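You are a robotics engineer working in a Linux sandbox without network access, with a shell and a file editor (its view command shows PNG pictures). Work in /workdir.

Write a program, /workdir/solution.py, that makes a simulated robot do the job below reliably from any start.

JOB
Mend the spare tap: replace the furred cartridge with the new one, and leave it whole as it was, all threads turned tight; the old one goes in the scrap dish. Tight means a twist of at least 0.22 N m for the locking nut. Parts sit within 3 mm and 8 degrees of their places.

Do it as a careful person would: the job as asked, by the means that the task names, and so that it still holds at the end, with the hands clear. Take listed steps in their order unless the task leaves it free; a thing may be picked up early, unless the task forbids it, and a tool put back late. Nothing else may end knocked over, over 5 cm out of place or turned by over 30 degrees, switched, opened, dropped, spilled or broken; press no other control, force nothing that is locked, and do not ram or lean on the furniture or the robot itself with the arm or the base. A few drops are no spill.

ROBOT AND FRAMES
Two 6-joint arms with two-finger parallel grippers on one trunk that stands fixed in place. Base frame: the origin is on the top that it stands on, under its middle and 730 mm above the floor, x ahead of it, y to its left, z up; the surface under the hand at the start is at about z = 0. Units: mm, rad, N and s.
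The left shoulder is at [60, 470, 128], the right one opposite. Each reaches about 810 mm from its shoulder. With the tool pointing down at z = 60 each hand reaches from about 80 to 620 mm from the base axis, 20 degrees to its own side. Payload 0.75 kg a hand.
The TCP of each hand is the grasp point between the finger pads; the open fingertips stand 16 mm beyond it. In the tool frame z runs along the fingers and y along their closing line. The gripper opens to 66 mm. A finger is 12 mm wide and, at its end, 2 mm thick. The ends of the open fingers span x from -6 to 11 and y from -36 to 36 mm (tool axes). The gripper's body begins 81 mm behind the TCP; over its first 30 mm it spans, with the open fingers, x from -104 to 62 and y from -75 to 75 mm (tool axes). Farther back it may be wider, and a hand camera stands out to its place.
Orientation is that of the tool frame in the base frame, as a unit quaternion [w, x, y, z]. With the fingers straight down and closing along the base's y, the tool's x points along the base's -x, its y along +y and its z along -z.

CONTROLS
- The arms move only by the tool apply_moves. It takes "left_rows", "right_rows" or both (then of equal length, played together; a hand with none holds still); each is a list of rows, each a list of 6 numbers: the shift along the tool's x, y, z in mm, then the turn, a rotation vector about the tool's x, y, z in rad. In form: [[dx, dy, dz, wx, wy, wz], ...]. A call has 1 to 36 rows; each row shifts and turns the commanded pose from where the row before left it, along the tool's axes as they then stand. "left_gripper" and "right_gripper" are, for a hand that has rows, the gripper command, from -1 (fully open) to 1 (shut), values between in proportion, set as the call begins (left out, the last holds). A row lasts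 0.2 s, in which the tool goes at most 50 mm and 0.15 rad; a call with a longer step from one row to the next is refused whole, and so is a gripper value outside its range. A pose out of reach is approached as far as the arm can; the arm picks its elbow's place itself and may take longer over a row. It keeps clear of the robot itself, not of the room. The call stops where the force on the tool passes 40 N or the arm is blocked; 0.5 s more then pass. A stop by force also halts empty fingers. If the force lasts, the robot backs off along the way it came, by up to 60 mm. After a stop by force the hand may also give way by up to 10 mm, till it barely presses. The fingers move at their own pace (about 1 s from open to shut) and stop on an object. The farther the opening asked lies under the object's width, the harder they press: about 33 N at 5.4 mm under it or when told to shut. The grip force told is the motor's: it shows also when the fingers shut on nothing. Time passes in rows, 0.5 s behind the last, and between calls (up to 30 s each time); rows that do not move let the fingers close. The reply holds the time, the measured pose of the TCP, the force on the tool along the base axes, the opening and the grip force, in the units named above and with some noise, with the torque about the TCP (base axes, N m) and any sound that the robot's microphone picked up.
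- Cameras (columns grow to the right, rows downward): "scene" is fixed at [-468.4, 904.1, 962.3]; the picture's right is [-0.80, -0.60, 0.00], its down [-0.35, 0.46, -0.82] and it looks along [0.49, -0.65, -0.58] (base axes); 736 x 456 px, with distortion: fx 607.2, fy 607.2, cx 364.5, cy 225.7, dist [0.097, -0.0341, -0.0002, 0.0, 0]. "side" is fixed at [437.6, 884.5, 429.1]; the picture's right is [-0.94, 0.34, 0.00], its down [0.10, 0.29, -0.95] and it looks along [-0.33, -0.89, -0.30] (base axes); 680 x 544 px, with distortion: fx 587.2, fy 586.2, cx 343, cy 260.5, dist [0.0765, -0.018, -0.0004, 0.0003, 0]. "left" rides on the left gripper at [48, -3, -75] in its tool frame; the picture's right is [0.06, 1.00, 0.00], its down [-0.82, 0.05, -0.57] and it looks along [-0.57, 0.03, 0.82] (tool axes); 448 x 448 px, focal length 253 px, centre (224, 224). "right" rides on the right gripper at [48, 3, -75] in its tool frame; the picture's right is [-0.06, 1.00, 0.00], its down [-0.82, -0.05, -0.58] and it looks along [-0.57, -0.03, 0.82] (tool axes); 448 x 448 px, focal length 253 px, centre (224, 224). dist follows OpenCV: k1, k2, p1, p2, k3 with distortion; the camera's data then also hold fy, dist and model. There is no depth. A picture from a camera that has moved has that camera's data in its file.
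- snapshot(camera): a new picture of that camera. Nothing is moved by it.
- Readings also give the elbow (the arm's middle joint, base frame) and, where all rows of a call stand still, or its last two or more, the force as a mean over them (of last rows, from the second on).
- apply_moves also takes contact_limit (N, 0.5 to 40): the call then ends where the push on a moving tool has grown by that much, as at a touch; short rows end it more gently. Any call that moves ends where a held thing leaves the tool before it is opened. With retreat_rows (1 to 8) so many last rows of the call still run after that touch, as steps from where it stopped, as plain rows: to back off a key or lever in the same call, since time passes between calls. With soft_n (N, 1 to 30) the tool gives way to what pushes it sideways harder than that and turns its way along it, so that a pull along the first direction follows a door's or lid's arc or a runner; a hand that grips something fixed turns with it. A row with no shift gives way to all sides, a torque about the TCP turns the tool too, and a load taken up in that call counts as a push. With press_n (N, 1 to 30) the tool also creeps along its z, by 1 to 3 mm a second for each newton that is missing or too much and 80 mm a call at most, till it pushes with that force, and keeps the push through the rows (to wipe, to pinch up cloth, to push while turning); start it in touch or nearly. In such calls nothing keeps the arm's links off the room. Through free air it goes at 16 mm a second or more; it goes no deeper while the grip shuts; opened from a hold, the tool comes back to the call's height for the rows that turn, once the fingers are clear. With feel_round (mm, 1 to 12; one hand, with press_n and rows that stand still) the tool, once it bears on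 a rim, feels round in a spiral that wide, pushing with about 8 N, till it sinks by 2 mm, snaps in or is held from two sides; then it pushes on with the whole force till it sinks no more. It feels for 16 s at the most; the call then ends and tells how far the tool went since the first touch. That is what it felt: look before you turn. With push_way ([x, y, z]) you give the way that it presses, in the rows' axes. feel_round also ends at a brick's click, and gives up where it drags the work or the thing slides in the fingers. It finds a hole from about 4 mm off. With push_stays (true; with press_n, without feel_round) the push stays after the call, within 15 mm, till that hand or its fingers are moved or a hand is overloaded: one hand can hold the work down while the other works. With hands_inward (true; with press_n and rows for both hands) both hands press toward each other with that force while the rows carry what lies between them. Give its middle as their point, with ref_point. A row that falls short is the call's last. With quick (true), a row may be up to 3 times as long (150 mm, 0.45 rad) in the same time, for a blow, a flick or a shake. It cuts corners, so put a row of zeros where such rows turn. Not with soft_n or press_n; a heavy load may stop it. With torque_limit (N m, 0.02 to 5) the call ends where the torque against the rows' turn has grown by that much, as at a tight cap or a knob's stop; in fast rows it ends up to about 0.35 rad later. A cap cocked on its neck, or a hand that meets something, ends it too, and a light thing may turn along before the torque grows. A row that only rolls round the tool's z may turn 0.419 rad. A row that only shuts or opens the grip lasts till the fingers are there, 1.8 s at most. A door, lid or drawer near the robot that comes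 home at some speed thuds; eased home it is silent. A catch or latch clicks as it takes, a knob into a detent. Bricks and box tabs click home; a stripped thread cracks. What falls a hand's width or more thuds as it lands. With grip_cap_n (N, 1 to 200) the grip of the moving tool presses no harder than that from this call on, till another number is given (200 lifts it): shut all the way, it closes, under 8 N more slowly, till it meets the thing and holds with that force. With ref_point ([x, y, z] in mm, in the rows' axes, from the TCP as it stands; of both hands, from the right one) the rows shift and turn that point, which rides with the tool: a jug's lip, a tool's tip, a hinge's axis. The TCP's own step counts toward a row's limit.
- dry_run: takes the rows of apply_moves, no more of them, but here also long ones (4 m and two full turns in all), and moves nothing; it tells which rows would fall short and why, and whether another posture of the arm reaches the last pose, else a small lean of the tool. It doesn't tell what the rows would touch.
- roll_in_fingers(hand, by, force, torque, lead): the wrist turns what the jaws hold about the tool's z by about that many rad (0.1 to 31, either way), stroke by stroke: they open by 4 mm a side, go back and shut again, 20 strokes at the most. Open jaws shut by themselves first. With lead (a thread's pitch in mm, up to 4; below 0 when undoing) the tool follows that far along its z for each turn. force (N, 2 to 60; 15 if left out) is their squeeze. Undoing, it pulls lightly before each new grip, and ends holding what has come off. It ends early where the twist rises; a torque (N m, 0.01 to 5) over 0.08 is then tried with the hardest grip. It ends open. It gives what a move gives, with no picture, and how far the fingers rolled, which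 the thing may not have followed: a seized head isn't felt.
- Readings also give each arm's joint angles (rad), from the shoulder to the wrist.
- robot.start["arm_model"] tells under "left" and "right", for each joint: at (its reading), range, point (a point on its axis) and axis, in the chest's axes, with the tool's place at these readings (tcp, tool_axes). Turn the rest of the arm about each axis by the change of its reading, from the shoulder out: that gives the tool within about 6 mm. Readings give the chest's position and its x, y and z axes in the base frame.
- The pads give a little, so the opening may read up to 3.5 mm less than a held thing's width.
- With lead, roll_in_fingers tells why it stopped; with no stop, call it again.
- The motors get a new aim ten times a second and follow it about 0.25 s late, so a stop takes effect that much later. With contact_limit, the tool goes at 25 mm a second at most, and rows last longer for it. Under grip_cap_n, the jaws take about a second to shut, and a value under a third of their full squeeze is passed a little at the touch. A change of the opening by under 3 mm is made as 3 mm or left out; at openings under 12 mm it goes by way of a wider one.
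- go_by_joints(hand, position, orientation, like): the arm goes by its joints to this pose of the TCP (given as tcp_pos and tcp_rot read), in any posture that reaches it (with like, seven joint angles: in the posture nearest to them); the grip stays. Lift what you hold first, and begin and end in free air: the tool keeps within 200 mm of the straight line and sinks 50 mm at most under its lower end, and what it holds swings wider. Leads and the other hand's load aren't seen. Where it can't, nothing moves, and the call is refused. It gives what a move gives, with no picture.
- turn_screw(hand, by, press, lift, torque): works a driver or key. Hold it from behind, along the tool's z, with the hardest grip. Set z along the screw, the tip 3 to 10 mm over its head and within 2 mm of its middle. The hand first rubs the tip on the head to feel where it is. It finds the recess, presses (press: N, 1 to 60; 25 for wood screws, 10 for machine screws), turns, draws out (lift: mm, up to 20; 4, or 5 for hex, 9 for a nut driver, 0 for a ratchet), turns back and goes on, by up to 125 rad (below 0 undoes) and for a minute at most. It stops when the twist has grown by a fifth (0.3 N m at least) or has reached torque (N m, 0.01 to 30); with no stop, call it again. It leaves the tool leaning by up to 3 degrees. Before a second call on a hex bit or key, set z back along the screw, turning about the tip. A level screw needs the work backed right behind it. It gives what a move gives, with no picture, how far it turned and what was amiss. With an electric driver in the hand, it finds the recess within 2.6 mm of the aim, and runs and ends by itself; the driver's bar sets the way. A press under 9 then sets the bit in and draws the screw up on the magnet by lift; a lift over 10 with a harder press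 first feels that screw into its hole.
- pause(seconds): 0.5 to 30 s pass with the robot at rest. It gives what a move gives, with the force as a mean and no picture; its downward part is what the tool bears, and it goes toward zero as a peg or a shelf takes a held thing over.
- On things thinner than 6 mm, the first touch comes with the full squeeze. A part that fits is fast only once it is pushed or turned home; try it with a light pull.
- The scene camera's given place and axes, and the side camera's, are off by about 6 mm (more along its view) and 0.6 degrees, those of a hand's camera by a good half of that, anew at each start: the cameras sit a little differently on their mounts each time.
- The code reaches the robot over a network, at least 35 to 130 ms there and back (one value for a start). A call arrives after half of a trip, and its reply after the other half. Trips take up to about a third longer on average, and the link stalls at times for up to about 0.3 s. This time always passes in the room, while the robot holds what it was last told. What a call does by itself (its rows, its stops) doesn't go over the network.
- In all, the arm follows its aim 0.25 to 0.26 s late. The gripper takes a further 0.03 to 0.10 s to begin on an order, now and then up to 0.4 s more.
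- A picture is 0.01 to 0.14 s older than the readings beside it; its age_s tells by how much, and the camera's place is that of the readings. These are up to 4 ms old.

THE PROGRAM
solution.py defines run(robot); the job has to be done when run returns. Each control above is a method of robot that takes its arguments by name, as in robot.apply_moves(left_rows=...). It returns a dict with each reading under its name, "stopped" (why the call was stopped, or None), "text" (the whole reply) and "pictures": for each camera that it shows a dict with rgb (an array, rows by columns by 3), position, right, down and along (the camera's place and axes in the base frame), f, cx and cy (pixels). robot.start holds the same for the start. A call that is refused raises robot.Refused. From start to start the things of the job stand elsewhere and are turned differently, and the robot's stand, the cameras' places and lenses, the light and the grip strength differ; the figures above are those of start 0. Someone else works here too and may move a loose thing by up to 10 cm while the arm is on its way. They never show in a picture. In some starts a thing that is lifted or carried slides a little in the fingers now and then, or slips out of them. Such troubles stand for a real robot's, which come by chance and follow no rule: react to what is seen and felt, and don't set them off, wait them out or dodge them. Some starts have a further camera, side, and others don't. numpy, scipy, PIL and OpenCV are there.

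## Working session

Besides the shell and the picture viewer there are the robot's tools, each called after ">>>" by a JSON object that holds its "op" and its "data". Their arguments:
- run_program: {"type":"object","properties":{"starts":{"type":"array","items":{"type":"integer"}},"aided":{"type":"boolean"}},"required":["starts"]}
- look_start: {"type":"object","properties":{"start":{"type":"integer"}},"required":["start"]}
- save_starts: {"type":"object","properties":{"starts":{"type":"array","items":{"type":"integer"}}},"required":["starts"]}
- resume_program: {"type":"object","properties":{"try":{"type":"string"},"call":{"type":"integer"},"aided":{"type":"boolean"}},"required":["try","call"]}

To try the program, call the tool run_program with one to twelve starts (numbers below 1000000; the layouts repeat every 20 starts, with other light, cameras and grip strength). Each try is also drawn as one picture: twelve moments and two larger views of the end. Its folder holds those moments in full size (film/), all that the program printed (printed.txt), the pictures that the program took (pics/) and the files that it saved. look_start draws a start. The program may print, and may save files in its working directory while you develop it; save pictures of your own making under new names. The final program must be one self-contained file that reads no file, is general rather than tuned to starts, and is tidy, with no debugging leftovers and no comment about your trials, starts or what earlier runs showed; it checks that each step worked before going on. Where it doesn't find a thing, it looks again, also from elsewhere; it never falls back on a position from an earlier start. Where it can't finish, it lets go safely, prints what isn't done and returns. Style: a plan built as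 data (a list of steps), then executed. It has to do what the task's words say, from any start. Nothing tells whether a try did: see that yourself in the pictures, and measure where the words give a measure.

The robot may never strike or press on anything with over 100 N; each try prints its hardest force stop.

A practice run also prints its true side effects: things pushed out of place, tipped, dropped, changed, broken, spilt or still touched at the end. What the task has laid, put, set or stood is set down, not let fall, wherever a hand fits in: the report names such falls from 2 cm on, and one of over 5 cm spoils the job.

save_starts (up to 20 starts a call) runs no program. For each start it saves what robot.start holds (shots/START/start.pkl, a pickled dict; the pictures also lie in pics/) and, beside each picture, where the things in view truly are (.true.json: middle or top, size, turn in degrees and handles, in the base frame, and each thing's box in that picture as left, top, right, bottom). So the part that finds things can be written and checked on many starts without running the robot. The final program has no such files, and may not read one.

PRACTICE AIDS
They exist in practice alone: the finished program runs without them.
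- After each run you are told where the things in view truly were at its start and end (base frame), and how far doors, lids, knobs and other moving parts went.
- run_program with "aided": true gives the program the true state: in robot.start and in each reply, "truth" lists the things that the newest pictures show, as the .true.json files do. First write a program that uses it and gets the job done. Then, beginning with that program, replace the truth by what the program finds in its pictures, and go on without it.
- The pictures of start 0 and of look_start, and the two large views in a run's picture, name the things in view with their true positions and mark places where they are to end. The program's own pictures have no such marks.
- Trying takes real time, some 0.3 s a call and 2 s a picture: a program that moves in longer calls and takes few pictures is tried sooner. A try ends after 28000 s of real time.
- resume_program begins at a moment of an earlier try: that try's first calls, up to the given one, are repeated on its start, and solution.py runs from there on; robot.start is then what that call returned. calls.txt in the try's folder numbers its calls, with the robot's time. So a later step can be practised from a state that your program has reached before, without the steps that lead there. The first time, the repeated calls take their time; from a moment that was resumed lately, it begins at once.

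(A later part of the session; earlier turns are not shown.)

```bash
cd /workdir && ls && wc -l src/*.py && cat src/a_base.py src/b_arm.py
```

```text
__pycache__
an1.py
an2.py
an3.py
an4.py
an5.py
an6.py
an7.py
build.py
cal.pkl
core.py
d.sh
dev.py
e.sh
lib0.py
lib1.py
mont.py
off.py
pics
prog.py
resume.pkl
runs
shots
show.py
solution.py
src
start0
t_full.py
t_survey.py
v
vis0.py
   86 src/a_base.py
  275 src/b_arm.py
  209 src/c_survey.py
   39 src/d_parts.py
  345 src/f_job.py
   34 src/g_stub.py
   12 src/h_plan.py
 1000 total
"""Mend the spare tap: strip it, swap its cartridge and build it up again.

Lengths are in mm and angles in rad. The hands' cameras first calibrate the arms on the edges of
the board and of the tap's base plate; every part is then looked at before it is gripped or fitted.
"""
from dataclasses import dataclass

import cv2
import numpy as np
from numpy import pi, radians
from numpy.linalg import norm
from scipy.ndimage import gaussian_filter1d
from scipy.spatial.transform import Rotation

UP = np.array([0.0, 0.0, 1.0])


class Trouble(Exception):
    """An action did not come out as it should."""


class Dropped(Trouble):
    """The fingers have lost the part that they held."""


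# ---------------------------------------------------------------- geometry

def expm(turn):
    return cv2.Rodrigues(np.asarray(turn, float))[0]


def logm(R):
    return Rotation.from_matrix(R).as_rotvec()


def rot_z(angle):
    return expm(angle * UP)


def down(yaw):
    """The tool pointing straight down, its camera looking along the heading `yaw`."""
    return rot_z(yaw) @ np.diag([-1.0, 1.0, -1.0])


def wrap(angle):
    return (angle + pi) % (2 * pi) - pi


def unit(v):
    return v / np.maximum(norm(v, axis=-1, keepdims=True), 1e-9)


def heading(v):
    return np.arctan2(v[1], v[0])


def at_height(p, z):
    return np.array([p[0], p[1], z], float)


def nearest_rotation(M):
    u, _, v = np.linalg.svd(M)
    return u @ v


def placed(place, points):
    """Points of a thing that stands at place = (x, y, yaw), in the base frame."""
    return np.asarray(points, float) @ rot_z(place[2]).T + at_height(place, 0)


def robust_fit(misses, x, mean, sigma, scale, rounds=6):
    """Least squares with a Cauchy loss and a Gaussian prior; misses(x) gives residuals, weights."""
    x, eye = np.array(x, float), np.eye(len(x))
    for _ in range(rounds):
        r, weight = misses(x)
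        J = np.array([(misses(x + 1e-3 * sigma * e)[0] - r) / 1e-3 for e in eye]).T
        d = np.zeros(len(x))
        for _ in range(6):
            w = weight / (scale ** 2 + (r + J @ d) ** 2)
            d = -np.linalg.solve(J.T @ (J * w[:, None]) + eye, J.T @ (w * r) + (x - mean) / sigma)
        x += d * sigma
        if np.abs(J @ d).max(initial=0) < 0.05:
            break
    return x


# ---------------------------------------------------------------- the arms

JOINTS = [0, 1, 3, 4, 5, 6]
CAMERA_MOUNTS = {"left": ([48.0, -2.8, -74.7], [-0.48996, -0.46196, 1.45941]),
                 "right": ([48.0, 2.8, -74.7], [-0.46880, -0.49822, 1.57424])}


class Chain:
    """Forward and inverse kinematics of one arm."""

    def __init__(self, model, chest):
        self.rest = np.array(model["at"])[JOINTS]
        self.points = np.array(model["point"])[JOINTS] + chest
        self.axes = unit(np.array(model["axis"])[JOINTS])
        self.range = np.array(model["range"])[JOINTS]
        self.tcp = np.array(model["tcp"]) + chest
        self.tool = nearest_rotation(np.array(model["tool_axes"]).T)

    def state(self, q):
        """The tool's position and orientation, and the joints' axes and points."""
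        R, t, axes, points = np.eye(3), np.zeros(3), [], []
        for axis, point, turn in zip(self.axes, self.points, q - self.rest):
            axes.append(R @ axis)
            points.append(R @ point + t)
            M = expm(axes[-1] * turn)
            R, t = M @ R, M @ (t - points[-1]) + points[-1]
        return R @ self.tcp + t, R @ self.tool, np.array(axes), np.array(points)

    def pose(self, q):
        return self.state(q)[:2]

    def linearised(self, q):
        p, R, axes, points = self.state(q)
        return p, R, np.vstack([np.cross(axes, p - points).T, axes.T])

    def joints(self, p, R, seed):
        """The joint angles near `seed` for a pose, and whether they reach it."""
        q = np.array(seed, float)
        offset = self.pose(q)[1].T @ R
        q[5] += np.arctan2(offset[1, 0], offset[0, 0]) * np.sign(self.axes[5] @ self.tool[:, 2])
        for _ in range(40):
            at, turned, J = self.linearised(q)
            miss = np.r_[p - at, 200 * logm(R @ turned.T)]
            if norm(miss) < 2e-3:
                break
            J[3:] *= 200
            d = np.linalg.solve(J.T @ J + np.eye(6), J.T @ miss)
            q += d * min(1, 0.3 / np.abs(d).max())
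            q[2] = max(q[2], 0.02)
        q[5] = wrap(q[5])
        return q, norm(miss) < 0.1


@dataclass(eq=False)
class Camera:
    p: np.ndarray
    R: np.ndarray
    f: float
    centre: np.ndarray

    def project(self, points):
        d = (np.asarray(points, float) - self.p) @ self.R
        return d[..., :2] / np.maximum(d[..., 2:], 1) * self.f + self.centre

    def ray(self, pixels):
        xy = (np.asarray(pixels, float) - self.centre) / self.f
        return np.concatenate([xy, np.ones_like(xy[..., :1])], -1) @ self.R.T

    def on_level(self, pixels, z):
        d = self.ray(pixels)
        return self.p + d * (z - self.p[2]) / d[..., 2:]


@dataclass(eq=False)
class Shot:
    """A picture of a hand's camera, with the joint angles and the opening at which it was taken."""
    arm: "Arm"
    rgb: np.ndarray
    f: float
    centre: np.ndarray
    q: np.ndarray
    gap: float

    def camera(self, errors=None):
        errors = self.arm.errors if errors is None else errors
        p, R = self.arm.pose_at(self.q, errors)
        seat, turn = self.arm.mount
        return Camera(p + R @ (seat + errors[6:9]), R @ expm(errors[9:12]) @ turn, self.f, self.centre)


class Arm:
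    """One arm, steered in calibrated coordinates with its joints' sag and friction fed forward.

    errors holds six joint offsets, the camera's shift and turn on its mount, and the base's shift.
    lag holds each joint's sag and half its dead band, both learnt while the arm moves.
    """
    SAG = np.array([0, -18, -7, 0, 1, 0]) * 1e-3
    BAND = np.array([3.5, 16, 7.5, 1, 3.5, 2]) * 1e-3
    STILL = np.array([0.6, 0.6, 0.8, 2, 1.5, 2]) * 1e-3
    OPENING = 66.0

    def __init__(self, robot, name):
        self.robot, self.name = robot, name
        chest = np.round(robot.start["chest position"][2]) * UP
        self.chain = Chain(robot.start["arm_model"][name], chest)
        self.shoulder = self.chain.points[1]
        self.mount = np.array(CAMERA_MOUNTS[name][0]), expm(CAMERA_MOUNTS[name][1])
        self.errors = np.zeros(15)
        self.bias, self.biases = np.zeros(6), []
        self.lag = np.c_[self.SAG, self.BAND]
        self.doubt = np.array([np.diag([b / 2 + 1e-3, b / 4 + 5e-4]) ** 2 for b in self.BAND])
        self.heard = ""
        self.held = None
        self.read(robot.start)
        self.aim = self.chain.pose(self.q)

    def read(self, reply):
        """Take in a reply; the joint angles are sharpened with the tool's reported pose."""
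        w, x, y, z = reply[self.name + "_tcp_rot"]
        q = np.array(reply[self.name + "_joint angles"])[JOINTS]
        p, R, J = self.chain.linearised(q)
        weight = np.repeat([1 / 0.15, 1 / 8e-4], 3)
        turn = logm(Rotation.from_quat([x, y, z, w]).as_matrix() @ R.T)
        miss, J = np.r_[reply[self.name + "_tcp_pos"] - p, turn] * weight, J * weight[:, None]
        self.q = q + self.bias + np.linalg.solve(J.T @ J + np.eye(6) / 7e-4 ** 2, J.T @ miss)
        self.force = np.array(reply[self.name + "_ft_force"])
        self.twist = reply[self.name + "_moment"][2]
        self.gap = reply[self.name + "_finger_gap"]
        self.heard += str(reply.get("heard") or "")
        self.time = reply["time"]  #D
        if reply.get("heard"): dbg("   heard", reply["heard"], reply["time"])  #D

    def pose_at(self, q, errors=None):
        errors = self.errors if errors is None else errors
        p, R = self.chain.pose(q + errors[:6])
        return p + errors[12:], R

    @property
    def p(self):
        return self.pose_at(self.q)[0]

    @property
    def R(self):
        return self.pose_at(self.q)[1]

    def solve(self, p, R, seed=None):
        """Joint angles for a pose, or None where it is out of reach."""
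        seed = self.q if seed is None else seed
        q, reached = self.chain.joints(p - self.errors[12:], R, seed + self.errors[:6])
        q -= self.errors[:6]
        low, high = self.chain.range.T
        return q if reached and (q > low + 0.04).all() and (q < high - 0.04).all() else None

    def reaches(self, p, R):
        """Whether a pose lies well within reach, with the elbow still bent."""
        q = self.solve(p, R)
        return q is not None and q[2] > 0.35 and abs(q[5]) < self.chain.range[5, 1] - 0.1

    def send(self, rows, **options):
        reply = self.robot.apply_moves(**{self.name + "_rows": rows}, **options)
        self.read(reply)
        stopped = reply["stopped"]
        if stopped:
            dbg("STOP", stopped, self.time)  #D
            self.aim = self.chain.pose(self.q - self.bias)
            if "left the tool" in stopped:
                raise Dropped("the part slipped out of the fingers")
            if "torque_limit" not in options or "torque" not in stopped:
                raise Trouble(stopped)
        return bool(stopped)

    def play(self, aims, **options):
        """Lead the motors through a list of joint aims. True if a torque limit cut that short."""
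        poses = [self.aim]
        for q in aims:
            (p0, R0), (p, R) = poses[-1], self.chain.pose(q)
            turn = logm(R0.T @ R)
            n = int(max(norm(p - p0) / 48, norm(turn) / 0.145)) + 1
            poses += [(p0 + (p - p0) * k / n, R0 @ expm(turn * k / n)) for k in range(1, n + 1)]
        rows = [np.r_[R0.T @ (p - p0), logm(R0.T @ R)].tolist() for (p0, R0), (p, R) in zip(poses, poses[1:])]
        for first in range(0, len(rows), 36):
            self.aim = poses[min(first + 36, len(rows))]
            if self.send(rows[first:first + 36], **options):
                return True
        return False

    def path(self, start, p, R, pace, turn_pace=0.13):
        """Joint angles along the straight line from the posture `start` to a pose."""
        goal = self.solve(p, R, start)
        if goal is None:
            raise Trouble("a pose is out of reach")
        p0, R0 = self.pose_at(start)
        turn = max(norm(logm(R @ R0.T)), abs(goal[5] - start[5]))
        n = int(max(norm(p - p0) / pace, turn / turn_pace)) + 1
        shares = np.arange(1, n) / n
        if norm(p - p0) / n > 8:
            shares = np.r_[shares, 1 - 0.4 / n, 1 - 0.12 / n]
        postures = []
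        for share in shares:
            seed = start + share * (goal - start)
            q = self.solve(p0 + share * (p - p0), self.pose_at(seed)[1], seed)
            postures.append(seed if q is None else q)
        return postures + [goal]

    def step(self, p, R, pace=30, via=(), learn=True):
        """One move along straight lines, each joint leaning into its friction the way it turns."""
        postures = [self.q]
        for pose in (*via, (p, R)):
            postures += self.path(postures[-1], *pose, pace)
        anchor, way, aims = self.q.copy(), np.zeros(6), []
        for q in postures[1:]:
            moving = np.abs(q - anchor) > self.STILL
            way[moving], anchor[moving] = np.sign(q - anchor)[moving], q[moving]
            aims.append(q + self.lag[:, 0] + way * self.lag[:, 1])
        self.play(aims + aims[-1:] * 2 + [postures[-1] + self.lag[:, 0]])
        distance = np.abs(postures[-1] - postures[0])[1:3].sum()
        log_step(self, postures, aims, way, learn)  #D
        for j, doubt in enumerate(self.doubt):
            doubt += np.diag([(1.3 * distance * self.BAND[j]) ** 2 + 1e-7, 1e-8])
            if way[j] and learn:
                H = np.array([1, way[j]])
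                gain = doubt @ H / (H @ doubt @ H + 1.2e-3 ** 2)
                self.lag[j] += gain * (aims[-1][j] - self.q[j] - H @ self.lag[j])
                doubt -= np.outer(gain, H @ doubt)

    def go(self, p, R, within=3.0, pace=30, via=()):
        """Move through free air to a pose, correcting till it is met. Height counts for half."""
        for _ in range(5):
            self.step(p, R, pace, via)
            via = ()
            if norm((p - self.p) * [1, 1, 0.5]) < within and norm(logm(R @ self.R.T)) < 0.01 * within:
                break
        dbg(self.name[0], "t", self.time, "n", _ + 1, "to", p, "e", p - self.p, np.degrees(logm(R @ self.R.T)), "F", self.force, "gap", self.gap)  #D

    def bear(self, give):
        """Bear up or down as a spring would that is stretched by `give` mm; 0 makes the arm limp."""
        lever = self.chain.linearised(self.q)[2][2]
        friction = np.clip(lever / 100, -1, 1) * self.lag[:, 1] * np.clip(give / 2, -1, 1)
        push = friction + give * lever / (lever @ lever)
        shares = (0.3, 0.6, 0.85, 1, 1) if abs(give) > 2 else (1,)
        self.play([self.q + self.lag[:, 0] + share * push for share in shares])
        dbg("bear", give, "at", self.p, "F", self.force, "gap", self.gap)  #D

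    def roll(self, angle, pace=0.4, **options):
        """Roll the tool, counterclockwise as seen from above. True if a torque limit ended that."""
        n = int(abs(angle) / pace) + 1
        for rows in np.array_split(np.arange(n), n // 37 + 1):
            self.aim = self.aim[0], self.aim[1] @ rot_z(-angle * len(rows) / n)
            if self.send([[0.0] * 5 + [-angle / n]] * len(rows), **options):
                return True
        return False

    def open_to(self, gap):
        self.send([[0.0] * 6] * 2, **{self.name + "_gripper": 1 - 2 * min(gap / self.OPENING, 1)})

    def shut(self):
        self.open_to(0)
        dbg("shut", self.gap, "p", self.p, "F", self.force)  #D

    def look(self, tag=""):
        """A picture. Its camera's place, which is steadier than the readings, trims their bias."""
        reply = self.robot.snapshot(camera=self.name)
        picture = reply["pictures"][self.name]
        R = nearest_rotation(np.c_[picture["right"], picture["down"], picture["along"]]) @ self.mount[1].T
        q = self.chain.joints(picture["position"] - R @ self.mount[0], R, self.q)[0]
        self.biases.append(q - self.q + self.bias)
        change = np.median(self.biases, axis=0) - self.bias
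        self.bias, self.q = self.bias + change, self.q + change
        self.lag[:, 0] -= change
        centre = np.array([picture["cx"], picture["cy"]]) - 0.5
        shot = Shot(self, picture["rgb"], picture["f"], centre, q, self.gap)
        log_shot(shot, reply, tag)  #D
        return shot
```

```bash
cd /workdir && cat src/c_survey.py src/d_parts.py
```

```text
# ---------------------------------------------------------------- the board and the tap's plate

# Boxes as (x0, x1, y0, y1, z0, z1). The tap's frame has its origin on its axis and y along its spout.
PLATE = (-60.0, 60.0, -75.0, 85.0, 15.0, 28.0)
BOARD = (-125.0, 125.0, -310.0, 310.0, 0.0, 13.5)
BOARD_TOP = 15.0
LEVER_DOTS = np.array([[-3.55, 6.0, 24.0], [3.55, 6.0, 24.0]])
LEVER_SEAT = 161.0


def sample(image, pixels):
    pixels = pixels.astype(np.float32)
    return cv2.remap(image, pixels[..., 0], pixels[..., 1], cv2.INTER_LINEAR, borderMode=cv2.BORDER_REPLICATE)


def warmth(rgb):
    """How much redder than green a colour is: wood is warm, the plate and the table are not."""
    return np.log((rgb[..., 0] + 3.0) / (rgb[..., 1] + 3.0))


def unhidden(shot):
    """Mask of the picture without the hand's own fingers."""
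    p, R = shot.arm.pose_at(shot.q)
    camera, mask = shot.camera(), np.ones(shot.rgb.shape[:2], np.uint8)
    for side in (-1, 1):
        inner = shot.gap / 2 - 1
        corners = [(x, side * (inner + dy), z) for x0, x1, width, z in ((-8, 13, 5, 18), (-22, 24, 34, -50))
                   for x in (x0, x1) for dy in (0, width)]
        cv2.fillConvexPoly(mask, cv2.convexHull(camera.project(p + np.array(corners) @ R.T).astype(np.int32)), 0)
    return mask


def visible(shot, points, mask=None):
    """Which of these points lie within the picture and clear of the fingers."""
    camera, mask = shot.camera(), unhidden(shot) if mask is None else mask
    pixels = camera.project(points)
    inside = (pixels > 3).all(-1) & (pixels < np.array(mask.shape[::-1]) - 4).all(-1)
    inside &= (points - camera.p) @ camera.R[:, 2] > 20
    column, row = np.moveaxis(np.where(inside[..., None], pixels, 0).astype(int), -1, 0)
    return inside & (mask[row, column] > 0)


def find_rectangle(shots, box, polarity):
    """Coarse place (x, y, yaw) of a box that is warmer (+1) or colder (-1) than what surrounds it."""
    cell, rim = 3.0, 12.0
    grid = np.stack(np.meshgrid(np.arange(-60, 560, cell), np.arange(-600, 600, cell), [box[5]], indexing="ij"), -1)
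    grid = grid[:, :, 0]
    evidence = np.zeros(grid.shape[:2], np.float32)
    for shot in shots:
        warm = warmth(sample(shot.rgb.astype(np.float32), shot.camera().project(grid)))
        evidence += np.clip((warm - 0.1) / 0.12, -1, 1) * visible(shot, grid)
    half = np.array([box[1] - box[0], box[3] - box[2]]) / 2
    span = np.arange(-int(norm(half + rim) / cell), int(norm(half + rim) / cell) + 1) * cell
    offsets = np.stack(np.meshgrid(span, span, indexing="ij"), -1)
    best = (-np.inf, None)
    for yaw in radians(np.arange(-90, 90, 2)):
        beyond = (np.abs(offsets @ rot_z(yaw)[:2, :2]) - half).max(-1)
        outside, inside = (beyond > 0) & (beyond < rim), (beyond <= 0) & (beyond > -2 * rim)
        kernel = polarity * (inside / inside.sum() - outside / outside.sum())
        score = cv2.filter2D(evidence, -1, kernel.astype(np.float32), borderType=cv2.BORDER_CONSTANT)
        i, j = np.unravel_index(score.argmax(), score.shape)
        if score[i, j] > best[0]:
            middle = rot_z(yaw) @ [(box[0] + box[1]) / 2, (box[2] + box[3]) / 2, 0]
            best = (score[i, j], np.r_[(grid[i, j] - middle)[:2], yaw])
    dbg("rectangle", best)  #D
    return best[1] if best[0] > 0.5 else None


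def outlines(tap, board, eye):
    """Ends and outward normals of the plate's and the board's outlines, as seen from `eye`."""
    starts, ends, normals = [], [], []
    for (x0, x1, y0, y1, z0, z1), place in ((PLATE, tap), (BOARD, board)):
        corners = placed(place, [(x0, y0, 0), (x1, y0, 0), (x1, y1, 0), (x0, y1, 0)])
        outward = np.array([(0, -1, 0), (1, 0, 0), (0, 1, 0), (-1, 0, 0)]) @ rot_z(place[2]).T
        level = np.where(np.sum((eye - corners) * outward, 1) > 0, z0, z1)[:, None] * UP
        starts.append(corners + level)
        ends.append(np.roll(corners, -1, 0) + level)
        normals.append(outward)
    return np.vstack(starts), np.vstack(ends), np.vstack(normals)


def find_edges(shot, tap, board, reach):
    """Rows of (outline's number, column, row) where wood ends, within `reach` pixels of the outlines."""
    camera, image, mask = shot.camera(), shot.rgb.astype(np.float32), unhidden(shot)
    spots = placed(board, [(x, y, BOARD_TOP) for x in range(-110, 111, 10) for y in range(-290, 291, 10)])
    spots = warmth(sample(image, camera.project(spots[visible(shot, spots, mask)])[None])) if visible(shot, spots, mask).any() else np.zeros(0)
    wood = np.median(spots[spots > 0.1]) if (spots > 0.1).any() else 0.3
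    across, found = np.arange(-reach - 5, reach + 5.01, 0.5), [np.zeros((0, 3))]
    for number, (a, b, outward) in enumerate(zip(*outlines(tap, board, camera.p))):
        on_plate = number < 4
        points = a + np.arange(5, norm(b - a) - 4, 3 if on_plate else 6)[:, None] * unit(b - a)
        points = points[visible(shot, points, mask)]
        if not len(points):
            continue
        pixels = camera.project(points)
        along = unit(camera.project(points + unit(b - a)) - pixels)
        normal = np.c_[along[:, 1], -along[:, 0]]
        to_wood = camera.project(points + (outward if on_plate else -outward)) - pixels
        normal *= np.sign(np.sum(to_wood * normal, 1))[:, None]
        lines = pixels[:, None] + across[:, None] * normal[:, None]
        profile = np.mean([sample(image, lines + k * along[:, None]) for k in (-1.5, -0.5, 0.5, 1.5)], 0)
        rise = gaussian_filter1d(profile[..., 0] - profile[..., 1], 2.0, axis=1, order=1)
        smooth = gaussian_filter1d(profile, 2.0, axis=1)
        warm = warmth(smooth) - wood
        cold = (warm < -0.17) & (warm > -0.75) & (smooth[..., 1] < 245) & (sample(mask, lines) > 0)
        valid = np.roll(np.abs(warm) < 0.16, -7, 1) & np.roll(cold, 7, 1)
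        valid[:, :10] = valid[:, -10:] = False
        rows, k = np.arange(len(points)), np.where(valid, rise, 0).argmax(1)
        before, peak, after = rise[rows, k - 1], rise[rows, k], rise[rows, k + 1]
        good = valid[rows, k] & (peak > 0.6) & (peak >= before) & (peak >= after)
        shift = across[k] + 0.25 * (before - after) / np.minimum(before - 2 * peak + after, -1e-6)
        found.append(np.c_[np.full(len(points), number), pixels + shift[:, None] * normal][good])
    return np.vstack(found)


def edge_misses(camera, tap, board, edges):
    a, b, _ = outlines(tap, board, camera.p)
    lines = np.cross(a - camera.p, b - camera.p) @ camera.R
    lines = (lines / norm(lines[:, :2], axis=1, keepdims=True))[edges[:, 0].astype(int)]
    return np.sum(lines[:, :2] * (edges[:, 1:] - camera.centre), 1) + lines[:, 2] * camera.f


def find_dots(shot, near, reach):
    """Pixels of the lever's red and blue dot within `reach` mm of the point `near`, or None."""
    camera = shot.camera()
    scale = camera.f / ((near - camera.p) @ camera.R[:, 2])
    image = cv2.GaussianBlur(shot.rgb.astype(np.float32), (0, 0), 0.7)
    size = int(8 * scale) | 1
    found = []
    for own, others in ((0, [1, 2]), (2, [0, 1])):
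        tint = image[..., own] - image[..., others].max(-1)
        tint = cv2.morphologyEx(np.maximum(tint, -10), cv2.MORPH_TOPHAT, np.ones((size, size), np.uint8))
        count, labels, stats, centres = cv2.connectedComponentsWithStats((tint > 28).astype(np.uint8))
        blobs = []
        for k in range(1, count):
            area = stats[k, 4]
            if 3 < area / scale ** 2 < 45 and area > 0.5 * stats[k, 2] * stats[k, 3] \
                    and norm(centres[k] - camera.project(near)) < reach * scale:
                inside = cv2.dilate((labels == k).astype(np.uint8), np.ones((5, 5))) > 0
                weight = np.clip(tint[inside] - 0.3 * tint[inside].max(), 0, None)
                blobs.append((tint[inside].max(), weight @ np.argwhere(inside)[:, ::-1] / weight.sum()))
        found.append(blobs)
    pairs = [(min(r, b), np.array([red, blue])) for r, red in found[0] for b, blue in found[1]
             if 5.5 < norm(np.subtract(*camera.on_level([red, blue], near[2]))) < 9]
    return max(pairs, key=lambda pair: pair[0])[1] if pairs else None


class Survey:
    """Fits the arms' errors, and the places of the tap and the board, to the edges in pictures."""
    ERROR_SIGMA = np.array([0.015, 0.01, 0.01, 0.05, 0.03, 0.03] + [3.0] * 3 + [0.006] * 3 + [3.0, 3.0, 2.0])
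    FREE = np.array([30.0, 30.0, 0.1])

    def __init__(self, tap, board):
        self.tap, self.board = tap, board
        self.views = []

    def add(self, shot):
        """Refine the fit by a picture of the whole tap. Tells whether that picture fits well."""
        view = {"shot": shot, "dots": None}
        self.views.append(view)
        for reach in (40, 20, 8, 3):
            view["edges"] = find_edges(shot, self.tap, self.board, reach)
            if reach == 3:
                view["dots"] = self.orient(shot)
            self.fit(shot.arm, max(0.3, reach / 10))
        misses = np.abs(edge_misses(shot.camera(), self.tap, self.board, view["edges"]))
        dbg("survey", len(misses), (view["edges"][:, 0] < 4).sum(), "med %.2f" % np.median(misses), None if view["dots"] is None else (shot.camera().project(placed(self.tap, LEVER_DOTS + LEVER_SEAT * UP)) - view["dots"]).ravel(), "dq", np.degrees(shot.arm.errors[:6]), shot.arm.errors[6:9], np.degrees(shot.arm.errors[9:12]), shot.arm.errors[12:], "tap", self.tap * [1, 1, 57.3], self.board * [1, 1, 57.3])  #D
        if (misses < 0.6).sum() < 30:
            self.views.pop()
            self.fit(shot.arm, 0.3)
            return False
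        return True

    def orient(self, shot):
        """Find the lever's dots, which also tell at which end of the plate the spout is."""
        top = LEVER_SEAT + LEVER_DOTS[0, 2]
        dots = find_dots(shot, at_height(self.tap, top), 35)
        if dots is not None and not any(view["dots"] is not None for view in self.views):
            red, blue = shot.camera().on_level(dots, top)
            if abs(wrap(heading(blue - red) - self.tap[2])) > pi / 2:
                self.tap = np.r_[placed(self.tap, [0, PLATE[2] + PLATE[3], 0])[:2], wrap(self.tap[2] + pi)]
                for view in self.views:
                    number = view["edges"][:, 0]
                    number[number < 4] = (number[number < 4] + 2) % 4
        return dots

    def fit(self, arm, scale):
        """The first arm's pictures place the tap and the board; the other arm is fitted to those."""
        views = [view for view in self.views if view["shot"].arm is arm]
        first = len(views) == len(self.views)

        def misses(x):
            found, weights = [np.zeros(0)], [np.zeros(0)]
            for view in views:
                camera = view["shot"].camera(x[:15])
                found.append(edge_misses(camera, x[15:18], x[18:], view["edges"]))
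                weights.append(np.full(len(view["edges"]), 0.1))
                if view["dots"] is not None:
                    dots = camera.project(placed(x[15:18], LEVER_DOTS + LEVER_SEAT * UP))
                    found.append((dots - view["dots"]).ravel())
                    weights.append(np.full(4, 0.5))
            return np.concatenate(found), np.concatenate(weights)

        places = np.r_[self.tap, self.board]
        sigma = np.r_[self.ERROR_SIGMA, np.tile(self.FREE, 2) * (1 if first else 1e-5)]
        x = robust_fit(misses, np.r_[arm.errors, places], np.r_[np.zeros(15), places], sigma, scale)
        arm.errors, self.tap, self.board = x[:15], x[15:18], x[18:]


# ---------------------------------------------------------------- the parts

@dataclass(eq=False)
class Part:
    """A round part. Its frame has its origin in its foot, and is the tap's frame when it is seated.

    seat: its foot's height on the tap; entry: the foot's height where it begins to fit closely;
    hold: the TCP's height over its foot; grips: the tool's yaws on it, the best first (degrees).
    """
    name: str
    radius: float
    height: float
    seat: float
    entry: float
    hold: float
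    grips: tuple
    joint: str
    handle: float = 0.0
    where: str = "tap"
    foot: np.ndarray = None
    R: np.ndarray = None

    @property
    def yaw(self):
        return heading(self.R[:, 0])


ANY_SIDE = (0, 30, -30, 60, -60, 90, -90, 135, -135, 180)
RIB_IN_VIEW = (0, 15, -15, 30, -30, 45, -45)


def make_parts():
    return {"lever": Part("lever", 21.0, 24.0, LEVER_SEAT, 173.0, 19.5, (-90, 90), "push", handle=88.0),
            "dome": Part("dome", 25.5, 42.0, 119.0, 151.0, 33.0, ANY_SIDE, "push"),
            "nut": Part("nut", 22.5, 27.0, 123.0, 149.0, 23.5, ANY_SIDE, "thread"),
            "old cartridge": Part("old cartridge", 15.0, 62.0, 111.0, 131.0, 41.0, RIB_IN_VIEW, "key"),
            "new cartridge": Part("new cartridge", 15.0, 62.0, 111.0, 131.0, 41.0, RIB_IN_VIEW, "key", where="lost")}
```

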